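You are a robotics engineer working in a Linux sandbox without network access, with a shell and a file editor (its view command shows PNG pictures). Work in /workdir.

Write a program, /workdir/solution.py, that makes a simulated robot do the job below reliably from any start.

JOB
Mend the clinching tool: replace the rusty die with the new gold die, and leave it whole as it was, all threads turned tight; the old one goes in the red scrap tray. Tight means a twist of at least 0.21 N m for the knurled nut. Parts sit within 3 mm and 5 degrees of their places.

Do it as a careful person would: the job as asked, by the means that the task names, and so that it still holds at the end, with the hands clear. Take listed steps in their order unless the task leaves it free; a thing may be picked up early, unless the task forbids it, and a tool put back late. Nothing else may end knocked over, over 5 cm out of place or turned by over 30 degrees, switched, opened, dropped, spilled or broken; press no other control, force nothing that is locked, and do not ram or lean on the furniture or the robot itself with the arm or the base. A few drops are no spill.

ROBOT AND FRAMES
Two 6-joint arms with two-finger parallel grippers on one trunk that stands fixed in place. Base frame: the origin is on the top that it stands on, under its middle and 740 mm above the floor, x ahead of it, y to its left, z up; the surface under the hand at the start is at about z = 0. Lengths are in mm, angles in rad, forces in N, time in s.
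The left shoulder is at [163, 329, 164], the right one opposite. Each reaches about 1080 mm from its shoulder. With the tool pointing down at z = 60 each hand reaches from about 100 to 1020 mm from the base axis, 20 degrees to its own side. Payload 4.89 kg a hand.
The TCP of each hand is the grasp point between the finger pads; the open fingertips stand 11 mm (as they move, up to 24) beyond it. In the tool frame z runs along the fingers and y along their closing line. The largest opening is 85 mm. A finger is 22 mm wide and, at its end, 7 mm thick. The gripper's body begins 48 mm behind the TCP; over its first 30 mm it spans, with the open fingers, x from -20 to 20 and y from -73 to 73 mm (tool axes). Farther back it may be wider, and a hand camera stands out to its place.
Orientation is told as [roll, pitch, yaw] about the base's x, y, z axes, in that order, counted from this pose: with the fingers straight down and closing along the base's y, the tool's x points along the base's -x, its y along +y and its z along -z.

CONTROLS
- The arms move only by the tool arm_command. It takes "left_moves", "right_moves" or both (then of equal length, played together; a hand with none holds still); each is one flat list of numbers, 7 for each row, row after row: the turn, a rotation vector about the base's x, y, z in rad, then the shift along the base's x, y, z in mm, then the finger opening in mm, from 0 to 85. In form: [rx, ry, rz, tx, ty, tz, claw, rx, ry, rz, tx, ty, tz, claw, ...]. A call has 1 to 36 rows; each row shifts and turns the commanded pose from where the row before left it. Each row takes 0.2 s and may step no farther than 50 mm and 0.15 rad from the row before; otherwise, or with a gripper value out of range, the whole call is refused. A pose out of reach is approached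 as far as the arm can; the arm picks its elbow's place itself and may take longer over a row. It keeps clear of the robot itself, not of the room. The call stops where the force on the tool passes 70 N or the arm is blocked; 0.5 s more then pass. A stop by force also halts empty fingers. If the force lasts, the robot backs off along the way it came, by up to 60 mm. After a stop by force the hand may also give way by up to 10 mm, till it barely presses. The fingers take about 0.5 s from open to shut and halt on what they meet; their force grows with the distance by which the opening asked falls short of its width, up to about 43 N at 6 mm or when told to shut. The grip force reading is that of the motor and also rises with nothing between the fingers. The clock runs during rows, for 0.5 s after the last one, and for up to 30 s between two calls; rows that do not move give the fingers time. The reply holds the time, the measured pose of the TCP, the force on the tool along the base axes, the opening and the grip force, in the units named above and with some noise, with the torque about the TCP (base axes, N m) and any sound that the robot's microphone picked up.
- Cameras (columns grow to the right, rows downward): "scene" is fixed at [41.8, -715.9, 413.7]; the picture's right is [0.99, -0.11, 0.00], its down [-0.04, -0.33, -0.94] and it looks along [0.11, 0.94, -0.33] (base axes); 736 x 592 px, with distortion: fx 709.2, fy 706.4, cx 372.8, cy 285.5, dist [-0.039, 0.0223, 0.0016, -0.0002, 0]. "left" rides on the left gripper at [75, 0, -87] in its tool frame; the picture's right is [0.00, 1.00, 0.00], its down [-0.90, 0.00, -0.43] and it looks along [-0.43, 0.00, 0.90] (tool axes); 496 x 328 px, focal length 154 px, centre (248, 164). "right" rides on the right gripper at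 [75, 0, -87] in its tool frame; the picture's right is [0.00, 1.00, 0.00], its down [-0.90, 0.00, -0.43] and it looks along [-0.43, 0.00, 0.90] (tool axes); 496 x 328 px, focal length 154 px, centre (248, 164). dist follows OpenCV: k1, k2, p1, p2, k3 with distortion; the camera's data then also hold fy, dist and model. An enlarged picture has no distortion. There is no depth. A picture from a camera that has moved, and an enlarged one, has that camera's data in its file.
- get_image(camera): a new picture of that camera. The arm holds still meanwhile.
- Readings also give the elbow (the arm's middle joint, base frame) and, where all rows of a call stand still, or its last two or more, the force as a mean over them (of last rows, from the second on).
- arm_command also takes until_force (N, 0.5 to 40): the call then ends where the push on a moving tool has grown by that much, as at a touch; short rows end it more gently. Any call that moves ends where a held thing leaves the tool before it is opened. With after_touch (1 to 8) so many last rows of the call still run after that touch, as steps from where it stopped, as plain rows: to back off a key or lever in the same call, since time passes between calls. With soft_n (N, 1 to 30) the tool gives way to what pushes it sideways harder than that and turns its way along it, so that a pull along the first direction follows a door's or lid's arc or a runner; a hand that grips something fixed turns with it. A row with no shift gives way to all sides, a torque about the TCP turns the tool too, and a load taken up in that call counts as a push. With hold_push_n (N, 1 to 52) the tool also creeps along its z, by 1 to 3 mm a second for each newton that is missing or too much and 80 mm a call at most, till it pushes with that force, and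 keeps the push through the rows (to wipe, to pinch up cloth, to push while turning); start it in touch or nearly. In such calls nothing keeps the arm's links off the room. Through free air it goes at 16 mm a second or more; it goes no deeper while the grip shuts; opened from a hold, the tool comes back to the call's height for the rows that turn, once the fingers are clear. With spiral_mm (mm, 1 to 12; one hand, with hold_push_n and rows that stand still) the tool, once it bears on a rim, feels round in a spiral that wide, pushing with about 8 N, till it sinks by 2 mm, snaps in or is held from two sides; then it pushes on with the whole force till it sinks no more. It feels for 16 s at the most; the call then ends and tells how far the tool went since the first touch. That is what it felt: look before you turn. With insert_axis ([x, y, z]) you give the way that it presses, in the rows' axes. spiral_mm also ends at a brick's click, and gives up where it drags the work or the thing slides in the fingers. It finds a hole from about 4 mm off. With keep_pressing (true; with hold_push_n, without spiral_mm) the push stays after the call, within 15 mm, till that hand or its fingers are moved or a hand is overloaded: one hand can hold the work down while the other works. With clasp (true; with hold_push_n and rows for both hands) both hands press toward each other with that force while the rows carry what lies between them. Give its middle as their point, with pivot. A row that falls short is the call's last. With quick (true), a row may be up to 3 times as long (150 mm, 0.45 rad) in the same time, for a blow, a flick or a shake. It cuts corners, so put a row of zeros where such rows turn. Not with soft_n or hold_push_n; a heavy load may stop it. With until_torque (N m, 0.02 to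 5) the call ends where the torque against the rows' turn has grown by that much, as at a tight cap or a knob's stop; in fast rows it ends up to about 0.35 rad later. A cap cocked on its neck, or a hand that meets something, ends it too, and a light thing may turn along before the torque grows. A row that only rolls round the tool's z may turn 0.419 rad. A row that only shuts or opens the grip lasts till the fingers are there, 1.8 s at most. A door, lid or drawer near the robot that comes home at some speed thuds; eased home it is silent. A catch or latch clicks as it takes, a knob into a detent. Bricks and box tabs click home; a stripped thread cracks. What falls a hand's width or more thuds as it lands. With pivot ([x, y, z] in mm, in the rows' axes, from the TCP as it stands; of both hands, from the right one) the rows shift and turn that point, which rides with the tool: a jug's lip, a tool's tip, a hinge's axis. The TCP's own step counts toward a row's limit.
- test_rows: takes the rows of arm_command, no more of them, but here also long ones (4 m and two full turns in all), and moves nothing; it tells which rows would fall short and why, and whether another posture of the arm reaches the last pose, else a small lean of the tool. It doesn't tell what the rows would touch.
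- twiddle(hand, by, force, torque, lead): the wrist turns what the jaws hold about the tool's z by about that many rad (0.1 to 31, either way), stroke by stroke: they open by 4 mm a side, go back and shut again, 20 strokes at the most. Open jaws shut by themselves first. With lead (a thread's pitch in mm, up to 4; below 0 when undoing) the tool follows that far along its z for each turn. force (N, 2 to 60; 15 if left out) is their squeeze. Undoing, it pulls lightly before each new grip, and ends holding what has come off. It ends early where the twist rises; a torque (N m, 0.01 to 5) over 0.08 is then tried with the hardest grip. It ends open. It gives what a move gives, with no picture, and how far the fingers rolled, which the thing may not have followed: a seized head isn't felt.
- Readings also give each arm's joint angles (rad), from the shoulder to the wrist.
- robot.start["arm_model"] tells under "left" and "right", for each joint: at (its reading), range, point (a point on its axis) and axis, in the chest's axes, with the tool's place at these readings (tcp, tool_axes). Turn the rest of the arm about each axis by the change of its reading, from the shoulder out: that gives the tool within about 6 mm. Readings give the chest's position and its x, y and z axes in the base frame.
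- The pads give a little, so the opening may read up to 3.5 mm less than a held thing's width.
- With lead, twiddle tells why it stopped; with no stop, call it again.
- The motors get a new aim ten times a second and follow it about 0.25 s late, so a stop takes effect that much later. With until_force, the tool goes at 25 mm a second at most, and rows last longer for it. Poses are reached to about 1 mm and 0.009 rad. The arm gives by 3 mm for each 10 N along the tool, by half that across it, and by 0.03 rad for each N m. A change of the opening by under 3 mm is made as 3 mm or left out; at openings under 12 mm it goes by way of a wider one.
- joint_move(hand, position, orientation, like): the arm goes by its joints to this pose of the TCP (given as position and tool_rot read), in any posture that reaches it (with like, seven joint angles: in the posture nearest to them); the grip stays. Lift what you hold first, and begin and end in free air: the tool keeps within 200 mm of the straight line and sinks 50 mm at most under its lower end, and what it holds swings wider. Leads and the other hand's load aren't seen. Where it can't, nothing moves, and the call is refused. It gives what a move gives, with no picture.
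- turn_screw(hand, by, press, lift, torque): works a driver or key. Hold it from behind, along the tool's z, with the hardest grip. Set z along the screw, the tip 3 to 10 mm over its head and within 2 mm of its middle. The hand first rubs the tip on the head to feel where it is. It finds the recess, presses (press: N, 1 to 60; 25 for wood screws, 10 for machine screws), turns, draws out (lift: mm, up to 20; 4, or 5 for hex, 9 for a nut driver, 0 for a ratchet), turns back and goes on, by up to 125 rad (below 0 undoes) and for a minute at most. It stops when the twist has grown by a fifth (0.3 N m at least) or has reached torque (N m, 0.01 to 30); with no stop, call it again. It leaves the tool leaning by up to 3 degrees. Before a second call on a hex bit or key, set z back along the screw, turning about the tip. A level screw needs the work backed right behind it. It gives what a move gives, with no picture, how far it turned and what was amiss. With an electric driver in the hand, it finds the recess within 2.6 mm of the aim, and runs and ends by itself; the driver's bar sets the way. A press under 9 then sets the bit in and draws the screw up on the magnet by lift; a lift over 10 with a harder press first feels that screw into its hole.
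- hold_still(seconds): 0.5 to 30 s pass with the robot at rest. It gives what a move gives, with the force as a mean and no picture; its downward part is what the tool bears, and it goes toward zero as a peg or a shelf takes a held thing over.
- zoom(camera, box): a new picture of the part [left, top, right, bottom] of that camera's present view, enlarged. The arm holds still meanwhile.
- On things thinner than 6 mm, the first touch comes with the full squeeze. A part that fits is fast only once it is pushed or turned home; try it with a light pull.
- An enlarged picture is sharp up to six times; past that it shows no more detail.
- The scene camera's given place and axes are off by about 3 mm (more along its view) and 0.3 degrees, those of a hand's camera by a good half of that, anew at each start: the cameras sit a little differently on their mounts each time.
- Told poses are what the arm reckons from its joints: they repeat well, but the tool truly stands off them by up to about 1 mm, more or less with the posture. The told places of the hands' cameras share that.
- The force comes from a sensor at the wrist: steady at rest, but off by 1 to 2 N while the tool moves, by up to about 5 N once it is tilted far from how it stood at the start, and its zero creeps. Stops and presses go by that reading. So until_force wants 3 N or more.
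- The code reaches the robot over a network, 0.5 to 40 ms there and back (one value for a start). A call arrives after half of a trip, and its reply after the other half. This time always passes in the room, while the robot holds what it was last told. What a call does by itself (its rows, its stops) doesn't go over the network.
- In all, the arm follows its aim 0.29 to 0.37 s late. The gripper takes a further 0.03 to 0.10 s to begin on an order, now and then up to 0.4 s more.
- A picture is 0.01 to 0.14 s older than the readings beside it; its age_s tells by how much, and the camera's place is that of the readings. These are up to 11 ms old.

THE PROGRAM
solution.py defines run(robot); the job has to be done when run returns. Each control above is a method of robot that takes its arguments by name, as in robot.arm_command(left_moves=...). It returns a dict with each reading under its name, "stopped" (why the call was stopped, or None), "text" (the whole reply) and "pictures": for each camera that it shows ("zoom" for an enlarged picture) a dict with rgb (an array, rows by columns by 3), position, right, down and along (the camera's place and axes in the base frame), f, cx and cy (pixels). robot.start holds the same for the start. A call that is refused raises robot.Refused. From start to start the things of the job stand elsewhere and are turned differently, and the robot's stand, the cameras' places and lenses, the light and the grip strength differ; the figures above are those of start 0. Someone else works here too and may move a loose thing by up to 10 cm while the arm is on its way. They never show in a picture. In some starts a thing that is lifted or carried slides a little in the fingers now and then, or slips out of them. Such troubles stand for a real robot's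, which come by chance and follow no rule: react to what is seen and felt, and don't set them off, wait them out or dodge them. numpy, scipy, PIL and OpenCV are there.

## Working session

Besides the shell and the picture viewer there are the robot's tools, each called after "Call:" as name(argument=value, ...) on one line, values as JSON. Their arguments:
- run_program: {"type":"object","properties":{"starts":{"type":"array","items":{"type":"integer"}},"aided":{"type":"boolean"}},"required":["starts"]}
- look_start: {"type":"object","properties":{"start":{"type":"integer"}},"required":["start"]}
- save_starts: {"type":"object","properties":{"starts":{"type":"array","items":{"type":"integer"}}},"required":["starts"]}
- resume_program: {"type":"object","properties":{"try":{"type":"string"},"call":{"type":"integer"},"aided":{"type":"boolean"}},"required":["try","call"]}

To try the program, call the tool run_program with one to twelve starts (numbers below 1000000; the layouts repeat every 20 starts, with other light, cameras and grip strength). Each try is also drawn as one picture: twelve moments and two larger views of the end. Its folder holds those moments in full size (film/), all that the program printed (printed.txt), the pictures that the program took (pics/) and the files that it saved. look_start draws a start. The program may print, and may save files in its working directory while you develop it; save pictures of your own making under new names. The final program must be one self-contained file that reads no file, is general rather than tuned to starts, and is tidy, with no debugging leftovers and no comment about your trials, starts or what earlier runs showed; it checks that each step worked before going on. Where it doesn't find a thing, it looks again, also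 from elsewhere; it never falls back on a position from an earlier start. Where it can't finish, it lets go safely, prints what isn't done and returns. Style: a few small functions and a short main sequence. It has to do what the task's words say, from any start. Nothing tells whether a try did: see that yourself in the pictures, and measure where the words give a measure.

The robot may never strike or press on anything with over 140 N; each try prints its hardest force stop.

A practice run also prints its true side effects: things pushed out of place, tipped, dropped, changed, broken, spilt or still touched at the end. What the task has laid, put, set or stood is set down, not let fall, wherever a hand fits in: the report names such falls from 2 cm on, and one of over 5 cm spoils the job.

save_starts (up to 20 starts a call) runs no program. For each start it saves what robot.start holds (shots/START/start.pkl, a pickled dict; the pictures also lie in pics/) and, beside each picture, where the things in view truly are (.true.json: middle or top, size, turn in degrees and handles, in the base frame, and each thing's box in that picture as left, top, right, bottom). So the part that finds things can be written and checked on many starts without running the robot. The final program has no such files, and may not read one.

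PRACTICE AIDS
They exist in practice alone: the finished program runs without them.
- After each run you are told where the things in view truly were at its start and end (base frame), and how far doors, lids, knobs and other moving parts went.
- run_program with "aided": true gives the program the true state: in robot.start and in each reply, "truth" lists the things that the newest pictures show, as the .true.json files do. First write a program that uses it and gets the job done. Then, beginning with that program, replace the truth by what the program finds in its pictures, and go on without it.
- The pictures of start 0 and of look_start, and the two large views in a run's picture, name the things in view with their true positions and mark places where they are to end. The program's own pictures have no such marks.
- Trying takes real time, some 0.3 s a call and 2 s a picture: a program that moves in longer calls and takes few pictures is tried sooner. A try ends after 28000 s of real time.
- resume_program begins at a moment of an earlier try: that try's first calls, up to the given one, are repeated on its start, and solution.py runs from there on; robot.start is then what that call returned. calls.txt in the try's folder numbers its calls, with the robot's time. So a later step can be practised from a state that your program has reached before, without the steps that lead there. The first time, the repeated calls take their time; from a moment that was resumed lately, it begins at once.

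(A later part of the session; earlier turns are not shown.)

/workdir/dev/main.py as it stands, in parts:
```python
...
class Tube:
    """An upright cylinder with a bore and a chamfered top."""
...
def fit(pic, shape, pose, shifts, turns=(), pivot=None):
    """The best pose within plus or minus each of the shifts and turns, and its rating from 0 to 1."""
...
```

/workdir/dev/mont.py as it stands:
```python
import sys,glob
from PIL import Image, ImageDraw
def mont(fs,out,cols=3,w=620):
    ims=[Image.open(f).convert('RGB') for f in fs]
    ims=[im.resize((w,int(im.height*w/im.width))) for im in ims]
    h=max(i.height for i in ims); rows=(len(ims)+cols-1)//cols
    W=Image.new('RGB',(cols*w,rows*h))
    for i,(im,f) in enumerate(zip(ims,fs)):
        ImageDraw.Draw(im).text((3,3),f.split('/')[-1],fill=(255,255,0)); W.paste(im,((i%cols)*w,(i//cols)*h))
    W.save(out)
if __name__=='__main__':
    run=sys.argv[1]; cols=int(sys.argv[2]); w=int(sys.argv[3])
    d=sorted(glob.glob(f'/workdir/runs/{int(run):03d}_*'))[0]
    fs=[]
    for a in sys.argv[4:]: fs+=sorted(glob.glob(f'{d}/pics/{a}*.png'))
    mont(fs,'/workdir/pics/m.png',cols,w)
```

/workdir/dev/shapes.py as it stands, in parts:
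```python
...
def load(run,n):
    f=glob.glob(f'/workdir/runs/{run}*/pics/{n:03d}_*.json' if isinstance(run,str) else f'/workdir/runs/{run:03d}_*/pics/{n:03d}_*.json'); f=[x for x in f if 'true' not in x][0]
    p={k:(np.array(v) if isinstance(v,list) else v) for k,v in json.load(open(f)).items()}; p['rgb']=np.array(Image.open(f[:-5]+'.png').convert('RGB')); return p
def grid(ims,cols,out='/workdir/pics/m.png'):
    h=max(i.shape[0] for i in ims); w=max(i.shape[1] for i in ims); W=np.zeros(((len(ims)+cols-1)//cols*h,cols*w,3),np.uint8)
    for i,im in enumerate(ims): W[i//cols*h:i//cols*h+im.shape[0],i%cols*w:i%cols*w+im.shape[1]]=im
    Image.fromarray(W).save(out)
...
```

Call:
run_program(starts=[21,25,36], aided=true)

```text
start 21: the program ran to its end; ended at 631 s after 415 calls; force stops 0; side effects: none; picture: runs/013_start21/film.png
truly, at the start (base frame, mm): gold die middle [391.0, 78.0, 13.0], turned -149.0 degrees; guide bridge middle [280.0, 50.0, 53.0], turned -90.0 degrees; red spring sleeve middle [280.0, 50.0, 71.0], turned -90.0 degrees; punch middle [280.0, 50.0, 70.0], turned -90.0 degrees; knurled nut middle [280.0, 110.0, 65.0], turned -90.0 degrees; knurled nut middle [280.0, -10.0, 65.0], turned -90.0 degrees; rusty die middle [280.0, 50.0, 27.0], turned -90.0 degrees; red scrap tray top [332.0, -213.0, 4.0], turned -122.0 degrees; leaflet middle [589.0, -23.0, 133.0], turned -80.0 degrees; red scrap tray middle [332.0, -213.0, 18.0], turned -122.0 degrees; parts block middle [360.0, 430.0, 13.0], turned -90.0 degrees
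truly, at the end (base frame, mm): gold die middle [280.0, 50.0, 27.0], turned -118.0 degrees; guide bridge middle [280.0, 50.0, 53.0], turned -90.0 degrees; red spring sleeve middle [280.0, 50.0, 71.0], turned -90.0 degrees; punch middle [280.0, 50.0, 70.0], turned -90.0 degrees; knurled nut middle [280.0, 110.0, 64.0], turned 21.0 degrees; knurled nut middle [280.0, -10.0, 64.0], turned 120.0 degrees; rusty die middle [327.0, -195.0, 17.0], turned -90.0 degrees; red scrap tray top [332.0, -213.0, 4.0], turned -122.0 degrees; leaflet middle [589.0, -23.0, 133.0], turned -80.0 degrees; red scrap tray middle [332.0, -213.0, 18.0], turned -122.0 degrees

start 25: the program ran to its end; ended at 42 s after 32 calls; force stops 0; side effects: none; picture: runs/013_start25/film.png
truly, at the start (base frame, mm): gold die middle [365.0, 273.0, 13.0], turned -151.0 degrees; guide bridge middle [280.0, 150.0, 53.0], turned -90.0 degrees; red spring sleeve middle [280.0, 150.0, 71.0], turned -90.0 degrees; punch middle [280.0, 150.0, 70.0], turned -90.0 degrees; knurled nut middle [280.0, 210.0, 65.0], turned -90.0 degrees; knurled nut middle [280.0, 90.0, 65.0], turned -90.0 degrees; rusty die middle [280.0, 150.0, 27.0], turned -90.0 degrees; red scrap tray top [270.0, -239.0, 4.0], turned -82.0 degrees; leaflet middle [518.0, 129.0, 133.0], turned -89.0 degrees; parts block middle [360.0, 530.0, 13.0], turned -90.0 degrees; red scrap tray middle [270.0, -239.0, 18.0], turned -82.0 degrees
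truly, at the end (base frame, mm): gold die middle [365.0, 273.0, 13.0], turned -151.0 degrees; guide bridge middle [280.0, 150.0, 53.0], turned -90.0 degrees; red spring sleeve middle [280.0, 150.0, 71.0], turned -90.0 degrees; punch middle [551.0, 407.0, 10.0], turned -80.0 degrees; knurled nut middle [280.0, 210.0, 65.0], turned -90.0 degrees; knurled nut middle [280.0, 90.0, 65.0], turned -90.0 degrees; rusty die middle [280.0, 150.0, 27.0], turned -90.0 degrees; red scrap tray top [270.0, -239.0, 4.0], turned -82.0 degrees; parts block middle [360.0, 530.0, 13.0], turned -90.0 degrees; leaflet middle [518.0, 129.0, 133.0], turned -89.0 degrees
~~~^^^^^^^^^^^^^^^^^^^^^^^^^^^^^^^^^^^^^^^^^^^^^^^^^^^^^^^^^^^^^^^^
  File "solution.py", line 361, in travel
    self.check_grip()
    ~~~~~~~~~~~~~~~^^
  File "solution.py", line 368, in check_grip
    part, self.held, self.held.place = self.held, None, None
                     ^^^^^^^^^^^^^^^
AttributeError: 'NoneType' object has no attribute 'place' and no __dict__ for setting new attributes

start 36: the simulator could not run this start; take another
```

```bash
cd /workdir/runs; cut -c1-190 013_start21/log.txt | grep -v -E "pulled|undone" | head -150
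```

```text
[17s #6] survey tool [282.  54.   0.] yaw 88.8 r 0.95  ([280.0, 50.0], 44.0, -90.0, 0)
[17s #6] survey leaflet [493.3 -33.2   0. ] yaw 9.2 r 0.86  ([589.0, -23.0], 0.0, -80.0, 0)
[17s #6] survey parts block [363. 438.   0.] yaw 88.8 r 0.78 
[17s #6] survey scrap tray [ 327. -195.    0.] yaw 57.3 r 0.70 
[17s #6] survey gold die [393.  75.   0.] yaw 0.0 r 0.53  ([391.0, 78.0], 0.0, -149.0, 0)
[24s #8] tool tool [280.4  51.    2.4] yaw 90.0 r 0.60  ([280.0, 50.0], 44.0, -90.0, 0)
[30s #10] tool tool [280.3  48.7   2.1] yaw 90.0 r 0.61  ([280.0, 50.0], 44.0, -90.0, 0)
[30s #10] camera [-0.05 -1.15 -2.22]
[30s #12] pick punch yaw 1.57 lean 0
[35s #14] measure punch [280.3  49.7  42.5] yaw 90.0 r 0.58  ([280.0, 50.0], 43.0, -90.0, 0)
[40s #17] gripped at [280.4  50.7 109.6] yaw 1.57  w 28.0 F [ 0.9  0.1 -0.9] T 0.02 
[43s #18] lifted at [280.5  49.  164.2] yaw 1.57  w 28.0 F [-0.1  0.  -2.1] T -0.01 
[46s #21] hole parts block [360.4 354.6  26. ] yaw 88.8 r 0.82 d [-1.07 -8.41  0.  ] rot [0. 0. 0.] ([360.0, 430.0], 0.0, -90.0, 0)
[46s #22] kept punch [361.6 362.5  37.2] yaw 90.0 r 0.64 d [ 0.3  -0.56  0.  ] rot [0. 0. 0.] ([361.0, 363.0], 37.0, -90.0, 0)
[46s #22] slid punch [361.6 362.6  37.1] yaw 90.0 r 0.64 d [ 0.42 -0.53 -0.09] rot [-0. -0. -0.] ([361.0, 363.0], 37.0, -90.0, 0)
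[47s #23] over at [359.8 354.2  98.6] yaw 1.57 off [-0.1 -1.1 26.5] w 28.0 F [ 0.1  0.5 -1.9] T 0.02 
[50s #24] lowered at [359.9 355.4  72.1] yaw 1.57 off [0.  0.1 0. ] w 28.0 F [ 0.7  0.5 -0.4] T 0.01 STOP
[52s #27] measure punch [360.3 354.3   5. ] yaw 88.8 r 0.59  ([360.0, 355.0], 5.0, -90.0, 0)
[52s #30] pick sleeve yaw 1.57 lean 0
[56s #32] measure sleeve [280.3  49.6  56. ] yaw 90.0 r 0.70  ([280.0, 50.0], 56.0, -90.0, 0)
[60s #35] gripped at [280.6  49.9  87.6] yaw 1.56  w 28.4 F [-0.8  1.4  0.1] T 0.01 
[61s #36] lifted at [280.9  49.5 104.5] yaw 1.57  w 28.4 F [ 0.6  0.2 -1.4] T -0.01 
[63s #39] kept sleeve [168.8  90.6  12. ] yaw 90.1 r 0.56 d [ 0.59 -0.34 -0.  ] rot [0. 0. 0.] ([168.0, 91.0], 12.0, -90.0, 0)
[63s #39] slid sleeve [168.8  90.8  12. ] yaw 90.1 r 0.57 d [ 0.75 -0.34  0.03] rot [-0.   -0.01  0.  ] ([168.0, 91.0], 12.0, -90.0, 0)
[64s #40] over at [168.1  89.6  36.2] yaw 1.57 off [ 0.5 -0.1  4.6] w 28.4 F [ 0.3 -0.1 -0.1] T 0.02 
[66s #41] lowered at [167.3  90.1  31.4] yaw 1.57 off [-0.3  0.4 -0.2] w 28.4 F [1. 0. 1.] T 0.0 STOP
[68s #44] measure sleeve [167.8  89.9   0. ] yaw 90.0 r 0.72  ([167.0, 90.0], 0.0, -90.0, 0)
[81s #50]   ! ['right hand out of reach, approached as far as the arm can: row 14 (row 14: joint 6 at its end (1 is at the shoulder); short by 1.0 mm and 0.052 rad)']
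[93s #56]   ! ['right hand out of reach, approached as far as the arm can: row 14 (row 14: joint 6 at its end (1 is at the shoulder); short by 1.0 mm and 0.052 rad)']
[105s #62]   ! ['right hand out of reach, approached as far as the arm can: row 14 (row 14: joint 6 at its end (1 is at the shoulder); short by 1.0 mm and 0.052 rad)']
[139s #80]   ! ['right hand out of reach, approached as far as the arm can: row 14 (row 14: joint 6 at its end (1 is at the shoulder); short by 1.0 mm and 0.052 rad)']
[151s #86]   ! ['right hand out of reach, approached as far as the arm can: row 14 (row 14: joint 6 at its end (1 is at the shoulder); short by 1.0 mm and 0.052 rad)']
[167s #97] measure first nut [280.1 -10.7  62.1] yaw 90.0 r 0.43  ([280.0, -10.0], 64.0, -114.0, 0)
[167s #100] pick first nut yaw 1.57 lean 0
[172s #102] measure first nut [280.4  -9.3  62.1] yaw 90.0 r 0.52  ([280.0, -10.0], 64.0, -114.0, 0)
[176s #105] gripped at [280.2  -9.2  88.3] yaw 1.57  w 27.6 F [ 0.5  0.3 -0.3] T 0.01 
[178s #106] lifted at [281.   -9.7 110. ] yaw 1.57  w 27.6 F [ 0.6  1.1 -2. ] T -0.01 
[180s #109] kept first nut [393.7  -3.   11.9] yaw 90.0 r 0.52 d [-0.32 -0.31  0.  ] rot [0. 0. 0.] ([393.0, -3.0], 13.0, -114.0, 0)
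[180s #109] slid first nut [393.7  -2.6  11.8] yaw 90.0 r 0.55 d [ 0.07 -0.31 -0.11] rot [-0.   -0.02 -0.  ] ([393.0, -3.0], 13.0, -114.0, 0)
[181s #110] over at [392.8  -2.   31.1] yaw 1.57 off [0.2 0.6 4.9] w 27.6 F [ 0.5  0.4 -1.7] T 0.02 
[183s #111] lowered at [393.1  -2.4  24.8] yaw 1.57 off [ 0.5  0.2 -1.4] w 27.6 F [0.7 0.3 0.6] T 0.01 STOP
[185s #114] measure first nut [393.2  -3.4   0. ] yaw 90.0 r 0.50  ([393.0, -3.0], 0.0, -114.0, 0)
[270s #161] measure second nut [279.9 109.3  62.3] yaw 90.0 r 0.43  ([280.0, 110.0], 64.0, -45.0, 0)
[270s #164] pick second nut yaw 1.57 lean 0
[275s #166] measure second nut [280.3 110.6  62.3] yaw 90.0 r 0.53  ([280.0, 110.0], 64.0, -45.0, 0)
[280s #169] gripped at [280.4 111.3  88.5] yaw 1.57  w 26.8 F [-0.2 -0.3 -0.2] T 0.02 
[282s #170] lifted at [280.8 110.8 110. ] yaw 1.57  w 26.8 F [-0.4  0.9 -1.6] T -0.01 
[284s #173] kept second nut [393.1 152.5  12.2] yaw 90.0 r 0.50 d [ 0.38 -0.28  0.  ] rot [0. 0. 0.] ([393.0, 152.0], 13.0, -45.0, 0)
[284s #173] slid second nut [393.1 153.   12. ] yaw 90.0 r 0.53 d [ 0.81 -0.26 -0.17] rot [ 0.   -0.02  0.  ] ([393.0, 152.0], 13.0, -45.0, 0)
[285s #174] over at [392.8 152.8  31.4] yaw 1.57 off [ 0.1 -0.5  5.2] w 26.8 F [ 0.1 -0.1 -0.7] T 0.02 
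[286s #175] lowered at [392.8 152.9  25.1] yaw 1.57 off [ 0.1 -0.4 -1.1] w 26.8 F [-1.  -0.9  2.8] T 0.03 
[289s #178] measure second nut [393.  151.7   0. ] yaw 90.0 r 0.51  ([393.0, 152.0], 0.0, -45.0, 0)
[289s #181] pick bridge yaw 1.57 lean 0
[292s #183] measure bridge [280.5  49.8  44. ] yaw 89.9 r 0.74  ([280.0, 50.0], 44.0, -90.0, 0)
[296s #186] gripped at [280.5  50.4  69. ] yaw 1.57  w 36.0 F [ 0.5  1.  -0.4] T 0.01 
[299s #187] lifted at [280.6  50.4 109.4] yaw 1.57  w 36.0 F [-0.2  0.3 -5.8] T -0.01 
[301s #190] kept bridge [168.4 -90.6  12.9] yaw 90.3 r 0.65 d [ 0.21 -0.41 -0.  ] rot [0. 0. 0.] ([168.0, -90.0], 13.0, -90.0, 0)
[301s #190] slid bridge [168.4 -91.   13.4] yaw 90.3 r 0.65 d [-0.15 -0.44  0.49] rot [0. 0. 0.] ([168.0, -90.0], 13.0, -90.0, 0)
[302s #191] over at [168.4 -89.1  29.9] yaw 1.58 off [0.9 0.5 4.9] w 36.0 F [-0.3  0.1 -4.8] T 0.0 
[304s #192] lowered at [167.  -89.4  24.9] yaw 1.58 off [-0.5  0.2 -0.1] w 36.0 F [-0.2  0.2 -4.4] T -0.01 STOP
[306s #195] measure bridge [167.5 -89.8   0. ] yaw 90.5 r 0.64  ([167.0, -90.0], 0.0, -90.0, 0)
[306s #197] pick rusty die yaw 1.57 lean 0
[309s #199] measure rusty die [280.4  49.7  14. ] yaw 90.0 r 0.56  ([280.0, 50.0], 14.0, -90.0, 0)
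[313s #202] gripped at [280.5  49.9  47.9] yaw 1.57  w 28.0 F [-1.2  0.3 -0.2] T 0.01 
[314s #203] lifted at [280.5  49.9  67.8] yaw 1.57  w 28.0 F [ 0.   0.1 -2.5] T -0.01 
[318s #206] kept rusty die [ 327.7 -194.5   46.7] yaw 90.1 r 0.42 d [ 0.1  -0.52 -0.  ] rot [0. 0. 0.] ([327.0, -194.0], 47.0, -90.0, 0)
[318s #206] slid rusty die [ 327.7 -193.2   46.2] yaw 90.1 r 0.45 d [ 1.36 -0.53 -0.51] rot [-0.   -0.03  0.  ] ([327.0, -194.0], 47.0, -90.0, 0)
[319s #207] over at [ 327.1 -195.3   74. ] yaw 1.57 off [ 0.6 -0.4 36.1] w 28.0 F [ 0.1  1.3 -1.2] T 0.01 
[322s #208] lowered at [ 326.9 -194.5   37.9] yaw 1.57 off [ 0.4  0.4 -0. ] w 28.0 F [-0.1  0.6  0.4] T 0.01 STOP
[324s #211] measure rusty die [ 327.1 -195.1    4. ] yaw 57.3 r 0.52  ([327.0, -195.0], 4.0, -90.0, 0)
[324s #213] pick gold die yaw 1.57 lean 0
[327s #215] measure gold die [381.2  85.6   0. ] yaw 0.0 r 0.06  ([437.0, 59.0], 0.0, -148.0, 0)
[327s #215] TROUBLE the gold die is not where it was
[331s #218] search gold die [438.  60.   0.] yaw 0.0 r 0.47  ([437.0, 59.0], 0.0, -148.0, 0)
[334s #221] search gold die [438.  57.   0.] yaw 0.0 r 0.63  ([437.0, 59.0], 0.0, -148.0, 0)
[334s #223] pick gold die yaw 1.05 lean 0
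[339s #225] measure gold die [437.3  58.9   0. ] yaw 0.0 r 0.54  ([437.0, 59.0], 0.0, -148.0, 0)
[344s #228] gripped at [437.4  59.1  34.1] yaw 1.04  w 27.6 F [ 0.1 -0.2 -0.5] T 0.02 
[345s #229] lifted at [437.2  58.8  45.8] yaw 1.04  w 27.6 F [-0.3  0.3 -2.5] T -0.01 
[347s #232] kept gold die [280.1  49.2  34.3] yaw 90.0 r 0.61 d [-0.33 -0.18 -0.  ] rot [0. 0. 0.] ([280.0, 50.0], 34.0, -118.0, 0)
[347s #232] slid gold die [280.1  48.4  35.2] yaw 90.0 r 0.63 d [-1.15 -0.2   0.93] rot [-0.    0.01  0.  ] ([280.0, 50.0], 34.0, -118.0, 0)
[348s #233] over at [280.4  50.3  61.1] yaw 1.57 off [ 0.2 -0.  13. ] w 27.6 F [-0.4  0.2 -1.3] T 0.02 
[350s #234] lowered at [280.3  50.3  48. ] yaw 1.57 off [ 0.1 -0.  -0.1] w 27.6 F [0.  0.2 0.4] T 0.01 STOP
[352s #237] measure gold die [280.6  50.   14. ] yaw 90.0 r 0.61  ([280.0, 50.0], 14.0, -118.0, 0)
[352s #239] pick bridge yaw 1.58 lean 0
[355s #241] measure bridge [167.7 -89.9   0. ] yaw 90.6 r 0.64  ([167.0, -90.0], 0.0, -90.0, 0)
[360s #244] gripped at [167.8 -90.   25.8] yaw 1.58  w 36.0 F [-1.8 -0.5  3.4] T -0.06 
[361s #245] lifted at [168.2 -89.9  37.7] yaw 1.58  w 36.0 F [-0.2  0.1 -6.2] T 0.0 
[364s #248] kept bridge [280.   49.6  83. ] yaw 90.0 r 0.70 d [-0.45 -0.07  0.  ] rot [0. 0. 0.] ([280.0, 50.0], 83.0, -90.0, 0)
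[364s #248] slid bridge [279.9  49.4  83.5] yaw 90.0 r 0.71 d [-0.71 -0.03  0.55] rot [-0.  0.  0.] ([280.0, 50.0], 83.0, -90.0, 0)
[365s #249] over at [279.7  49.8 103.5] yaw 1.58 off [-0.6 -0.4 33.7] w 36.0 F [-0.9  0.7 -5.3] T 0.02 
[368s #250] lowered at [280.1  49.9  69.8] yaw 1.58 off [-0.2 -0.3  0. ] w 36.0 F [-0.8  0.4 -4.9] T 0.03 STOP
[370s #253] measure bridge [280.3  50.1  44. ] yaw 90.3 r 0.72  ([280.0, 50.0], 44.0, -90.0, 0)
[370s #255] pick first nut yaw 1.57 lean 0
[372s #257] measure first nut [393.   -3.5   0. ] yaw 90.0 r 0.50  ([393.0, -3.0], 0.0, -114.0, 0)
[376s #260] gripped at [392.7  -3.4  25.8] yaw 1.57  w 27.6 F [-0.1  0.7 -0.7] T 0.01 
[378s #261] lifted at [392.7  -3.5  37.8] yaw 1.57  w 27.6 F [ 0.3  0.  -2. ] T -0.01 
[382s #264] kept first nut [280.8 -11.   84. ] yaw 179.9 r 0.46 d [-0.16  0.28  0.  ] rot [0. 0. 0.] ([280.0, -11.0], 84.0, -24.0, 0)
[382s #264] slid first nut [279.3 -11.   82.3] yaw 179.9 r 0.51 d [ 1.34  0.29 -1.75] rot [ 0.   -0.02 -0.  ] ([280.0, -11.0], 84.0, -24.0, 0)
[383s #265] over at [281.1 -10.2 104.4] yaw 3.14 off [ 0.  -0.3 20.8] w 27.6 F [-0.1  0.  -1.5] T 0.02 
[384s #266] lowered at [281.6 -10.2  96.9] yaw 3.14 off [ 0.5 -0.3 13.3] w 27.6 F [-0.2  0.3  0.2] T 0.02 STOP
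[386s #267] lowered at [281.3 -10.2  95.8] yaw 3.14 off [ 0.2 -0.3 12.2] w 27.6 F [-0.4  0.8 -1. ] T 0.01 STOP
[387s #268] TROUBLE the first nut did not go into its place
[392s #271] kept first nut [280.9 -10.   84.5] yaw 0.2 r 0.28 d [ 0.8  -0.52  0.  ] rot [0. 0. 0.] ([279.0, -10.0], 86.0, 158.0, 5)
[392s #271] slid first nut [280.9 -10.1  86.2] yaw 0.2 r 0.44 d [ 0.8  -0.59  1.68] rot [-0.  -0.1 -0. ] ([279.0, -10.0], 86.0, 158.0, 5)
[394s #272] over at [281.1 -10.2 103.8] yaw 0.00 off [-0.2 -0.3 21.9] w 27.6 F [-1.  -0.4 -0.4] T 0.02 
[396s #273] lowered at [281.1 -10.   90.2] yaw 0.00 off [-0.2 -0.1  8.3] w 27.6 F [ 0.3  0.5 -0.3] T 0.03 STOP
[397s #274] lowered at [281.2  -9.9  88.6] yaw -0.01 off [-0.1 -0.   6.7] w 27.6 F [-0.1  0.7  0.7] T 0.03 STOP
[399s #277] measure first nut [280.7  -9.9  62.7] yaw 90.0 r 0.50  ([280.0, -10.0], 64.0, 159.0, 0)
[413s #283] done up at [279.8 -10.1  84.1] yaw -1.60  w 27.6 F [ 2.6 -1.3 -0.1] T 0.03 
[422s #287] done up at [280.   -9.4  83.9] yaw -1.60  w 26.8 F [0.3 0.1 2. ] T 0.05 
[427s #289]   ! ['right hand out of reach, approached as far as the arm can: row 14 (row 14: joint 6 at its end (1 is at the shoulder); short by 1.0 mm and 0.052 rad)']
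[432s #291] done up at [280.2 -10.3  83.9] yaw -1.60  w 27.6 F [ 1.7 -4.3  0.5] T 0.03 
[441s #295] done up at [279.9 -10.8  83.8] yaw -1.59  w 27.6 F [ 0.5 -7.2  0.3] T 0.04 
[451s #299] done up at [280.3  -9.6  84.2] yaw -1.61  w 27.2 F [0.2 0.2 2.7] T 0.05 
[461s #303] done up at [280.   -9.2  84.3] yaw -1.60  w 28.0 F [1.4 2.5 0. ] T 0.05 
[470s #307]   ! ['stopped in row 14 (right hand): the torque grew by the amount asked; the commanded pose is now the measured one']
[470s #307] done up at [279.9 -10.3  83.9] yaw -1.57  w 27.2 F [-1.2  0.2 -0.2] T -0.09 STOP
[471s #308] tight at [279.9 -10.3  83.9] yaw -1.61  w 27.2 F [ 0.3  0.5 -1.1] T 0.16 
[472s #309] tight at [279.9 -10.2  83.9] yaw -1.65  w 27.2 F [-0.8 -0.7  0.3] T 0.13 
[473s #310] tight at [279.9 -10.2  83.9] yaw -1.69  w 27.2 F [-0.4  0.3 -0.4] T 0.21 
[474s #311] tight at [279.9 -10.2  83.9] yaw -1.72  w 27.2 F [-0.4 -0.3  0. ] T 0.18 
[475s #312] tight at [279.9 -10.2  83.9] yaw -1.76  w 27.2 F [ 0.7  0.  -0.9] T 0.17 
[476s #313] tight at [280.  -10.3  83.9] yaw -1.80  w 27.2 F [-0.6  1.4 -1. ] T 0.33 
[476s #314] tight at [280.  -10.3  83.8] yaw -1.84  w 27.2 F [ 0.8 -0.7 -0.1] T 0.26 
[477s #315] tight at [280.  -10.2  83.8] yaw -1.88  w 27.2 F [ 0.2 -0.4 -0.1] T 0.41 
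[480s #318] measure first nut [280.2 -10.7  54.9] yaw 90.0 r 0.51  ([280.0, -10.0], 56.0, 120.0, 0)
[480s #320] pick second nut yaw 1.57 lean 0
[486s #322] measure second nut [393.3 151.6   0. ] yaw 90.0 r 0.50  ([393.0, 152.0], 0.0, -45.0, 0)
[491s #325] gripped at [392.6 152.   26. ] yaw 1.57  w 27.2 F [0.4 0.6 0.2] T 0.02 
[492s #326] lifted at [392.6 152.   37.6] yaw 1.57  w 27.2 F [-0.1  0.9 -2. ] T -0.01 
[496s #329] kept second nut [280.5 110.   83.9] yaw 179.8 r 0.44 d [-0.07  0.03  0.  ] rot [0. 0. 0.] ([280.0, 110.0], 84.0, 45.0, 1)
[496s #329] slid second nut [279.2 109.8  82.5] yaw 179.8 r 0.47 d [ 1.29  0.26 -1.44] rot [-0.   -0.02  0.  ] ([280.0, 110.0], 84.0, 45.0, 1)
[498s #330] over at [280.1 109.9 103.1] yaw 3.14 off [ 0.2  0.1 21.1] w 27.2 F [-0.4  0.7 -1.2] T 0.02 
[499s #331] lowered at [279.7 109.9  88.9] yaw 3.14 off [-0.2  0.1  6.9] w 26.8 F [ 0.4  0.2 -0.1] T 0.02 STOP
[501s #332] lowered at [279.7 109.9  88.9] yaw 3.14 off [-0.2  0.1  6.9] w 26.8 F [-0.1  0.   0. ] T 0.02 STOP
[503s #335] measure second nut [280.1 109.5  62.9] yaw 90.0 r 0.49  ([280.0, 110.0], 64.0, 45.0, 0)
[516s #341] done up at [280.2 109.6  84. ] yaw -1.60  w 27.6 F [-3.4  2.5 -1.3] T 0.05 
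[526s #345] done up at [279.9 110.3  84.5] yaw -1.60  w 27.2 F [-1.6  5.2  1.5] T 0.04 
[535s #349] done up at [280.1 109.6  84.2] yaw -1.60  w 28.0 F [-2.7  1.7 -0.5] T 0.04 
[544s #353] done up at [279.9 110.2  84.3] yaw -1.60  w 26.8 F [-2.1  4.7  0.7] T 0.03 
[554s #357] done up at [280.3 109.8  84. ] yaw -1.59  w 28.0 F [-3.6  2.  -0.5] T 0.05 
[563s #361] done up at [280.1 109.9  84.7] yaw -1.59  w 26.8 F [-3.2  1.9  1.4] T 0.04 
[572s #365]   ! ['stopped in row 14 (right hand): the torque grew by the amount asked; the commanded pose is now the measured one']
[572s #365] done up at [280.6 108.9  82.7] yaw -1.06  w 27.2 F [ 0.9 -3.5  0.1] T 0.01 STOP
[573s #366] tight at [280.6 108.9  82.7] yaw -1.04  w 26.8 F [ 1.  -4.3 -0.6] T 0.06 
[574s #367] tight at [280.6 108.9  82.7] yaw -1.08  w 26.8 F [ 0.4 -4.4 -1. ] T 0.07 
[575s #368] tight at [280.5 108.9  82.7] yaw -1.12  w 26.8 F [ 0.3 -4.  -1. ] T 0.08 
[576s #369] tight at [280.5 108.9  82.7] yaw -1.16  w 26.8 F [ 0.8 -4.6 -0.7] T 0.12 
[577s #370] tight at [280.5 108.9  82.7] yaw -1.20  w 26.8 F [ 0.5 -5.  -1.1] T 0.14 
```

```bash
cd /workdir/runs; cut -c1-220 013_start25/log.txt | head -22; ls 013_start25 013_start25/film; ls 013_start36 2>/dev/null; grep -E "pulled|undone" 013_start21/log.txt | head -16 | cut -c1-150
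```

```text
[15s #6] survey tool [279. 150.   0.] yaw 88.8 r 0.94  ([280.0, 150.0], 44.0, -90.0, 0)
[15s #6] survey leaflet [421.  149.8   0. ] yaw 0.6 r 0.85  ([518.0, 129.0], 0.0, -89.0, 0)
[15s #6] survey parts block [360. 516.   0.] yaw 88.8 r 0.74 
[15s #6] survey scrap tray [ 267. -231.    0.] yaw 97.4 r 0.72 
[15s #6] survey gold die [366. 273.   0.] yaw 0.0 r 0.72  ([365.0, 273.0], 0.0, -151.0, 0)
[21s #8] tool tool [279.5 150.7   3.8] yaw 90.1 r 0.60  ([280.0, 150.0], 44.0, -90.0, 0)
[28s #10] tool tool [279.4 149.6   3.3] yaw 90.1 r 0.61  ([280.0, 150.0], 44.0, -90.0, 0)
[28s #10] camera [-0.08 -0.54 -3.55]
[28s #24] pick punch yaw 1.57 lean -0.3
[33s #26] measure punch [279.6 150.2  42.5] yaw 90.1 r 0.54  ([280.0, 150.0], 43.0, -90.0, 0)
[37s #29] gripped at [279.6 144.1 112.5] yaw 1.57  w 28.1 F [ 0.3 -0.5  1.2] T -0.03 
[40s #30] lifted at [279.2 144.3 167.7] yaw 1.57  w 28.1 F [-0.7 -0.6 -1. ] T -0.07 
[42s #32]   ! ['heard: thud, thud', 'stopped in row 9 (right hand): the held thing left the tool; the commanded pose is now the measured one']
[42s #32] Traceback (most recent call last):
  File "solution.py", line 729, in run
    _run(SPY)
    ~~~~^^^^^
  File "solution.py", line 664, in run
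    bench.bring(bench.punch, bench.hole)
    ~~~~~~~~~~~^^^^^^^^^^^^^^^^^^^^^^^^^
  File "solution.py", line 596, in bring
    return self.put(target)
013_start25:
calls.txt
film
film.png
log.txt
o0008.jpg
o0008.pkl
o0010.jpg
o0010.pkl
o0026.jpg
o0026.pkl
pics
printed.txt
solution.py

013_start25/film:
00_0s.png
01_8s.png
02_8s.png
03_15s.png
04_21s.png
05_21s.png
06_28s.png
07_28s.png
08_33s.png
09_40s.png
10_40s.png
11_42s.png
[81s #50] undone at [279.9 -10.3  86.1] yaw 3.84  w 28.0 F [-0.5 -0.5 -0.2] T -0.02 
[82s #51] pulled at [279.9 -10.3  86.2] yaw 3.84  w 28.0 F [ 1.1  0.5 -9.7] T -0.02 
[93s #56] undone at [280.2 -10.1  89. ] yaw 3.85  w 27.2 F [-1.1 -2.1  7.7] T -0.03 
[94s #57] pulled at [280.2 -10.1  89. ] yaw 3.85  w 27.2 F [ 0.8 -0.2 -0.7] T -0.02 
[105s #62] undone at [280.1 -10.   84.9] yaw 3.85  w 28.0 F [ 2.2 -4.8  0.2] T -0.02 
[106s #63] pulled at [280.1 -10.   84.9] yaw 3.85  w 28.0 F [ 4.  -2.9 -7.6] T -0.01 
[116s #68] undone at [280.9  -9.4  89.1] yaw 3.86  w 27.6 F [ 6.1 -0.1  2.5] T -0.02 
[117s #69] pulled at [280.8  -9.4  89.1] yaw 3.86  w 27.6 F [ 8.   0.4 -2.1] T -0.02 
[128s #74] undone at [280.1 -10.   86.7] yaw 3.86  w 27.6 F [ 2.8 -1.4  2.6] T -0.03 
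[129s #75] pulled at [280.1 -10.   86.7] yaw 3.86  w 27.6 F [ 4.5  0.3 -5.3] T -0.01 
[139s #80] undone at [280.4  -9.7  88. ] yaw 3.85  w 27.6 F [ 6.1 -2.2  1.2] T -0.03 
[140s #81] pulled at [280.4  -9.7  88. ] yaw 3.85  w 27.6 F [ 8.7 -0.6 -7. ] T -0.02 
[151s #86] undone at [280.3  -9.3  86.9] yaw 3.85  w 27.2 F [ 3.1 -0.3  1.8] T 0.0 
[152s #87] pulled at [280.1  -9.6  88.9] yaw 3.85  w 27.2 F [ 5.6  1.4 -1.8] T 0.0 
[162s #92] undone at [279.9  -9.6  85.7] yaw 3.85  w 27.6 F [ 6.5 -4.4 -1.3] T 0.01 
[164s #93] pulled at [279.6  -9.6  88. ] yaw 3.85  w 27.6 F [ 6.2 -2.2 -4.4] T 0.0 
```

```bash
cd /workdir/runs; tail -32 013_start21/log.txt | cut -c1-150; cat > /workdir/dev/ov.py <<'E'
import sys,glob
sys.path.insert(0,'/workdir/dev')
from mont import mont
d=sorted(glob.glob(f'/workdir/runs/{int(sys.argv[1]):03d}_start{sys.argv[2]}'))[0]
fs=[]
for a in sys.argv[5:]:
    fs+=[f'{d}/o{int(a):04d}.jpg'] if a.isdigit() else sorted(glob.glob(f'{d}/{a}'))
mont(fs,'/workdir/pics/m.png',int(sys.argv[3]),int(sys.argv[4]))
E
python3 /workdir/dev/ov.py 13 21 3 496 102 114 264 271 318 206
```

```text
[575s #368] tight at [280.5 108.9  82.7] yaw -1.12  w 26.8 F [ 0.3 -4.  -1. ] T 0.08 
[576s #369] tight at [280.5 108.9  82.7] yaw -1.16  w 26.8 F [ 0.8 -4.6 -0.7] T 0.12 
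[577s #370] tight at [280.5 108.9  82.7] yaw -1.20  w 26.8 F [ 0.5 -5.  -1.1] T 0.14 
[578s #371] tight at [280.4 108.9  82.7] yaw -1.24  w 27.2 F [ 0.7 -5.3 -0.4] T 0.14 
[579s #372] tight at [280.4 108.9  82.7] yaw -1.28  w 27.2 F [ 1.  -4.2 -0.9] T 0.18 
[580s #373] tight at [280.3 108.9  82.7] yaw -1.32  w 27.2 F [ 1.1 -3.4 -1. ] T 0.23 
[581s #374] tight at [280.3 108.9  82.7] yaw -1.36  w 27.2 F [ 1.3 -4.5 -0.8] T 0.27 
[582s #375] tight at [280.2 108.9  82.7] yaw -1.40  w 27.2 F [ 1.1 -3.8 -0.5] T 0.32 
[582s #376] tight at [280.1 109.   82.7] yaw -1.43  w 27.2 F [ 0.9 -4.3 -1.3] T 0.33 
[583s #377] tight at [280.1 109.1  82.7] yaw -1.47  w 27.2 F [ 1.5 -4.1 -1. ] T 0.39 
[584s #378] tight at [280.1 109.2  82.6] yaw -1.51  w 27.2 F [ 1.5 -3.9  0. ] T 0.42 
[587s #381] measure second nut [280.5 109.3  55.3] yaw 90.0 r 0.49  ([280.0, 110.0], 56.0, 21.0, 0)
[587s #383] pick sleeve yaw 1.57 lean 0
[594s #385] measure sleeve [167.6  90.    0. ] yaw 90.0 r 0.73  ([167.0, 90.0], 0.0, -90.0, 0)
[599s #388] gripped at [166.9  89.4  31.1] yaw 1.57  w 28.4 F [-0.3  0.5 -0.4] T 0.02 
[600s #389] lifted at [167.2  90.3  43.4] yaw 1.57  w 28.4 F [ 0.3  0.1 -1.7] T 0.01 
[602s #392] kept sleeve [280.5  49.6  73.1] yaw 90.0 r 0.56 d [ 0.11 -0.31 -0.  ] rot [0. 0. 0.] ([280.0, 50.0], 73.0, -90.0, 0)
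[602s #392] slid sleeve [280.5  49.7  73.2] yaw 90.0 r 0.57 d [ 0.21 -0.32  0.05] rot [ 0.   -0.01  0.  ] ([280.0, 50.0], 73.0, -90.0, 0)
[603s #393] over at [280.3  49.1  96.8] yaw 1.57 off [ 0.2 -0.   9.7] w 28.4 F [-0.1  0.7 -0.2] T 0.02 
[605s #394] lowered at [280.1  49.2  87.1] yaw 1.57 off [-0.   0.1  0. ] w 28.4 F [-0.3  1.1  0.1] T 0.02 STOP
[608s #397] measure sleeve [280.4  49.9  56. ] yaw 90.0 r 0.71  ([280.0, 50.0], 56.0, -90.0, 0)
[608s #399] pick punch yaw 1.57 lean 0
[611s #401] measure punch [360.4 354.1   5. ] yaw 88.8 r 0.59  ([360.0, 355.0], 5.0, -90.0, 0)
[615s #404] gripped at [360.4 354.   72.7] yaw 1.57  w 28.0 F [ 0.4  0.4 -1. ] T 0.02 
[617s #405] lifted at [360.2 353.6 105.3] yaw 1.57  w 28.0 F [ 0.2  0.6 -2.7] T 0.01 
[620s #408] kept punch [280.2  50.   97.8] yaw 90.0 r 0.59 d [-0.06 -0.31  0.  ] rot [0. 0. 0.] ([280.0, 51.0], 98.0, -90.0, 1)
[620s #408] slid punch [280.2  50.2  97.5] yaw 90.0 r 0.59 d [ 0.1  -0.34 -0.34] rot [-0.  0. -0.] ([280.0, 51.0], 98.0, -90.0, 1)
[622s #409] over at [279.9  50.3 158.8] yaw 1.57 off [-0.3  0.6 48.6] w 28.0 F [-0.3  1.3 -1.4] T 0.03 
[624s #410] lowered at [280.2  49.9 122.1] yaw 1.57 off [ 0.   0.2 11.9] w 28.0 F [-0.4  0.8 -2.5] T -0.01 STOP
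[626s #411] lowered at [280.3  50.  110.2] yaw 1.57 off [ 0.1  0.3 -0. ] w 28.0 F [-0.5  0.3  0.3] T 0.02 STOP
[628s #414] measure punch [280.   50.2  42.5] yaw 90.0 r 0.58  ([280.0, 50.0], 43.0, -90.0, 0)
[631s #415] END
```

View /workdir/pics/m.png

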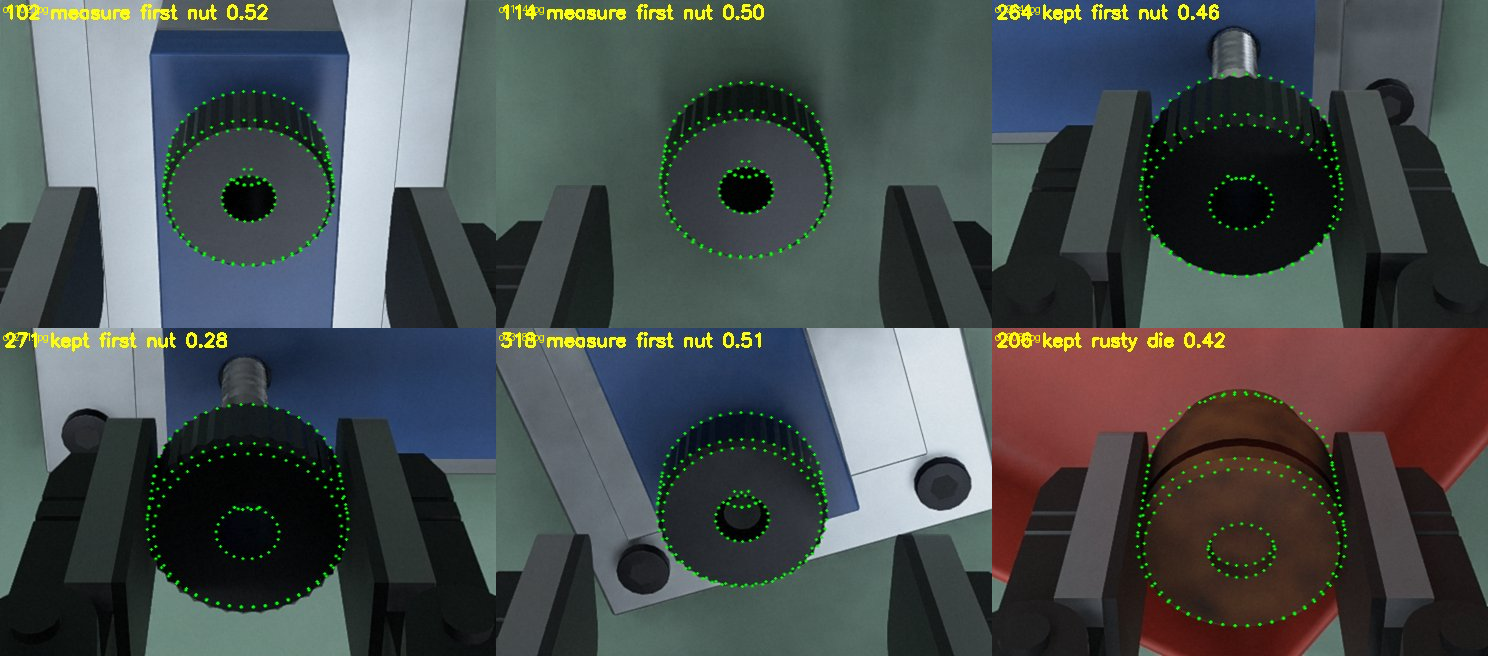

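View /workdir/runs/013_start25/film.png

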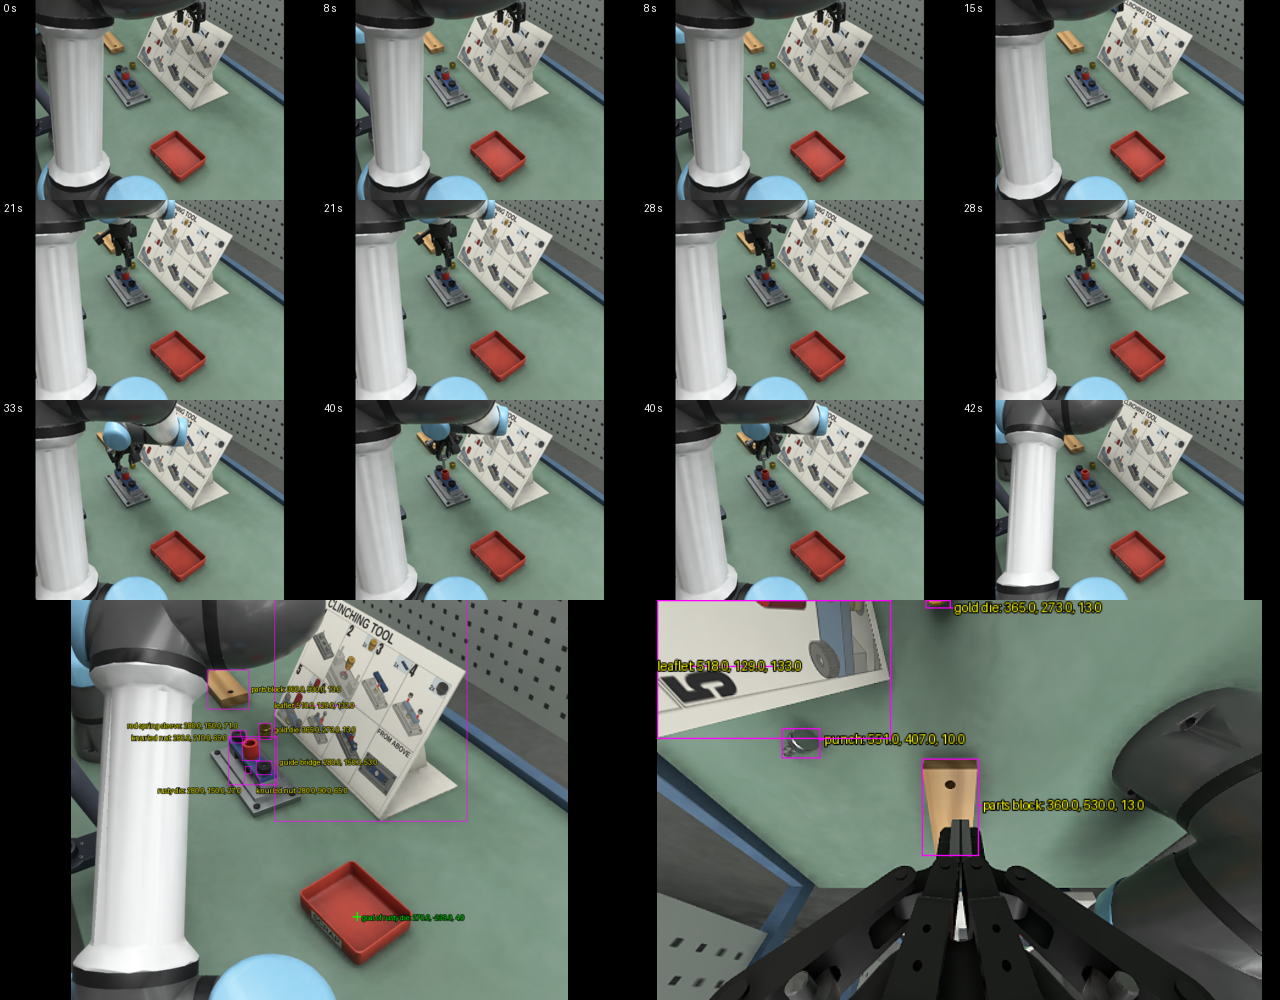

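```bash
cd /workdir/dev; cat > t5.py <<'E'
import main as M, pickle, numpy as np, glob
from main import *
from scipy.optimize import minimize
np.set_printoptions(precision=2,suppress=True,linewidth=200)
D=[(102,64),(114,0),(166,64),(178,0),(257,0),(277,64),(318,56),(322,0),(335,64),(381,56),(109,13),(173,13),(264,84),(329,84)]
data=[(pickle.load(open(f'/workdir/runs/013_start21/o{n:04d}.pkl','rb')),z) for n,z in D]
for r,k,top,b,c in [(14,5.5,17,4.4,1),(13.6,5.5,17,4.4,0),(13.5,5.5,17,4.2,0),(13.6,5,17,4.2,0),(13.6,6,17,4.2,0),(13.4,5,17,4.1,0),(13.7,5,17,4.3,0),(13.6,4.5,17,4.3,0)]:
    sh=[Tube(8,0,k,b),Tube(r,k,top,b,c)]; out=[]
    for d,z in data:
        P=d['pose'].copy(); P[2,3]=z
        Q,s=fit(d['pic'],sh,P,[3*X,3*Y,4*Z]); out.append((s,Q[2,3]-z))
    out=np.array(out); print((r,k,top,b,c),out[:,0].mean().round(3),out[:,1].mean().round(2),out[:,1].round(1))
E
python3 t5.py; python3 ov.py 13 21 2 700 "pics/*" >/dev/null 2>&1; ls ../runs/013_start21/pics | head -8; python3 - <<'E'
import sys; sys.path.insert(0,'/workdir/dev')
from shapes import *
import pickle
ims=[]
for d,box in (('012_start26',(75,35,185,130)),('012_start30',(30,0,150,90)),('012_start34',(20,0,130,100))):
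    im=pickle.load(open(f'/workdir/runs/{d}/sB.pkl','rb'))['rgb'][box[1]:box[3],box[0]:box[2]]; ims.append(cv2.resize(im,None,fx=4,fy=4,interpolation=cv2.INTER_CUBIC))
ims.append(pickle.load(open('/workdir/runs/013_start21/o0199.pkl','rb'))['pic']['rgb'])
ims.append(pickle.load(open('/workdir/runs/013_start21/o0183.pkl','rb'))['pic']['rgb'])
ims.append(pickle.load(open('/workdir/runs/013_start21/o0248.pkl','rb'))['pic']['rgb'])
grid(ims,3)
E
```

```text
(14, 5.5, 17, 4.4, 1) 0.508 -1.11 [-1.5 -0.9 -1.4 -0.8 -0.7 -1.3 -1.1 -0.9 -1.4 -1.  -0.9 -0.7 -1.5 -1.5]
(13.6, 5.5, 17, 4.4, 0) 0.467 -0.09 [-0.2  1.2  0.3  1.4  0.7  0.8  1.3  1.1  0.1  1.3 -4.  -4.  -0.6 -0.6]
(13.5, 5.5, 17, 4.2, 0) 0.463 0.8 [ 0.9  2.2  1.3  1.9  2.5  1.5  2.2  2.1  1.2  2.4 -3.2 -3.5  0.  -0.3]
(13.6, 5, 17, 4.2, 0) 0.455 -0.51 [-3.1  1.5 -2.1  1.   1.4  0.8  1.5  1.2  1.2  0.9 -3.5 -1.9 -3.  -2.8]
(13.6, 6, 17, 4.2, 0) 0.464 0.2 [ 1.   1.2  0.9  1.9  1.3  0.6  1.5  1.3  0.8  1.4 -4.  -4.  -0.4 -0.6]
(13.4, 5, 17, 4.1, 0) 0.454 1.17 [-0.9  3.3 -0.2  1.7  3.3  2.8  3.5  3.   2.7  2.5 -0.7 -1.  -1.7 -1.9]
(13.7, 5, 17, 4.3, 0) 0.461 -1.07 [-4.   0.8 -0.5  0.9  0.2 -0.4  0.5  0.1  0.3  0.2 -4.  -4.  -1.4 -3.7]
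(13.6, 4.5, 17, 4.3, 0) 0.465 -1.35 [-3.2 -2.3 -2.  -0.7  1.5  0.9  1.4  1.2 -3.2  1.9 -3.9 -3.8 -3.1 -3.4]
000_left.json
000_left.png
000_right.json
000_right.png
000_scene.json
000_scene.png
006_zoom.json
006_zoom.png
```

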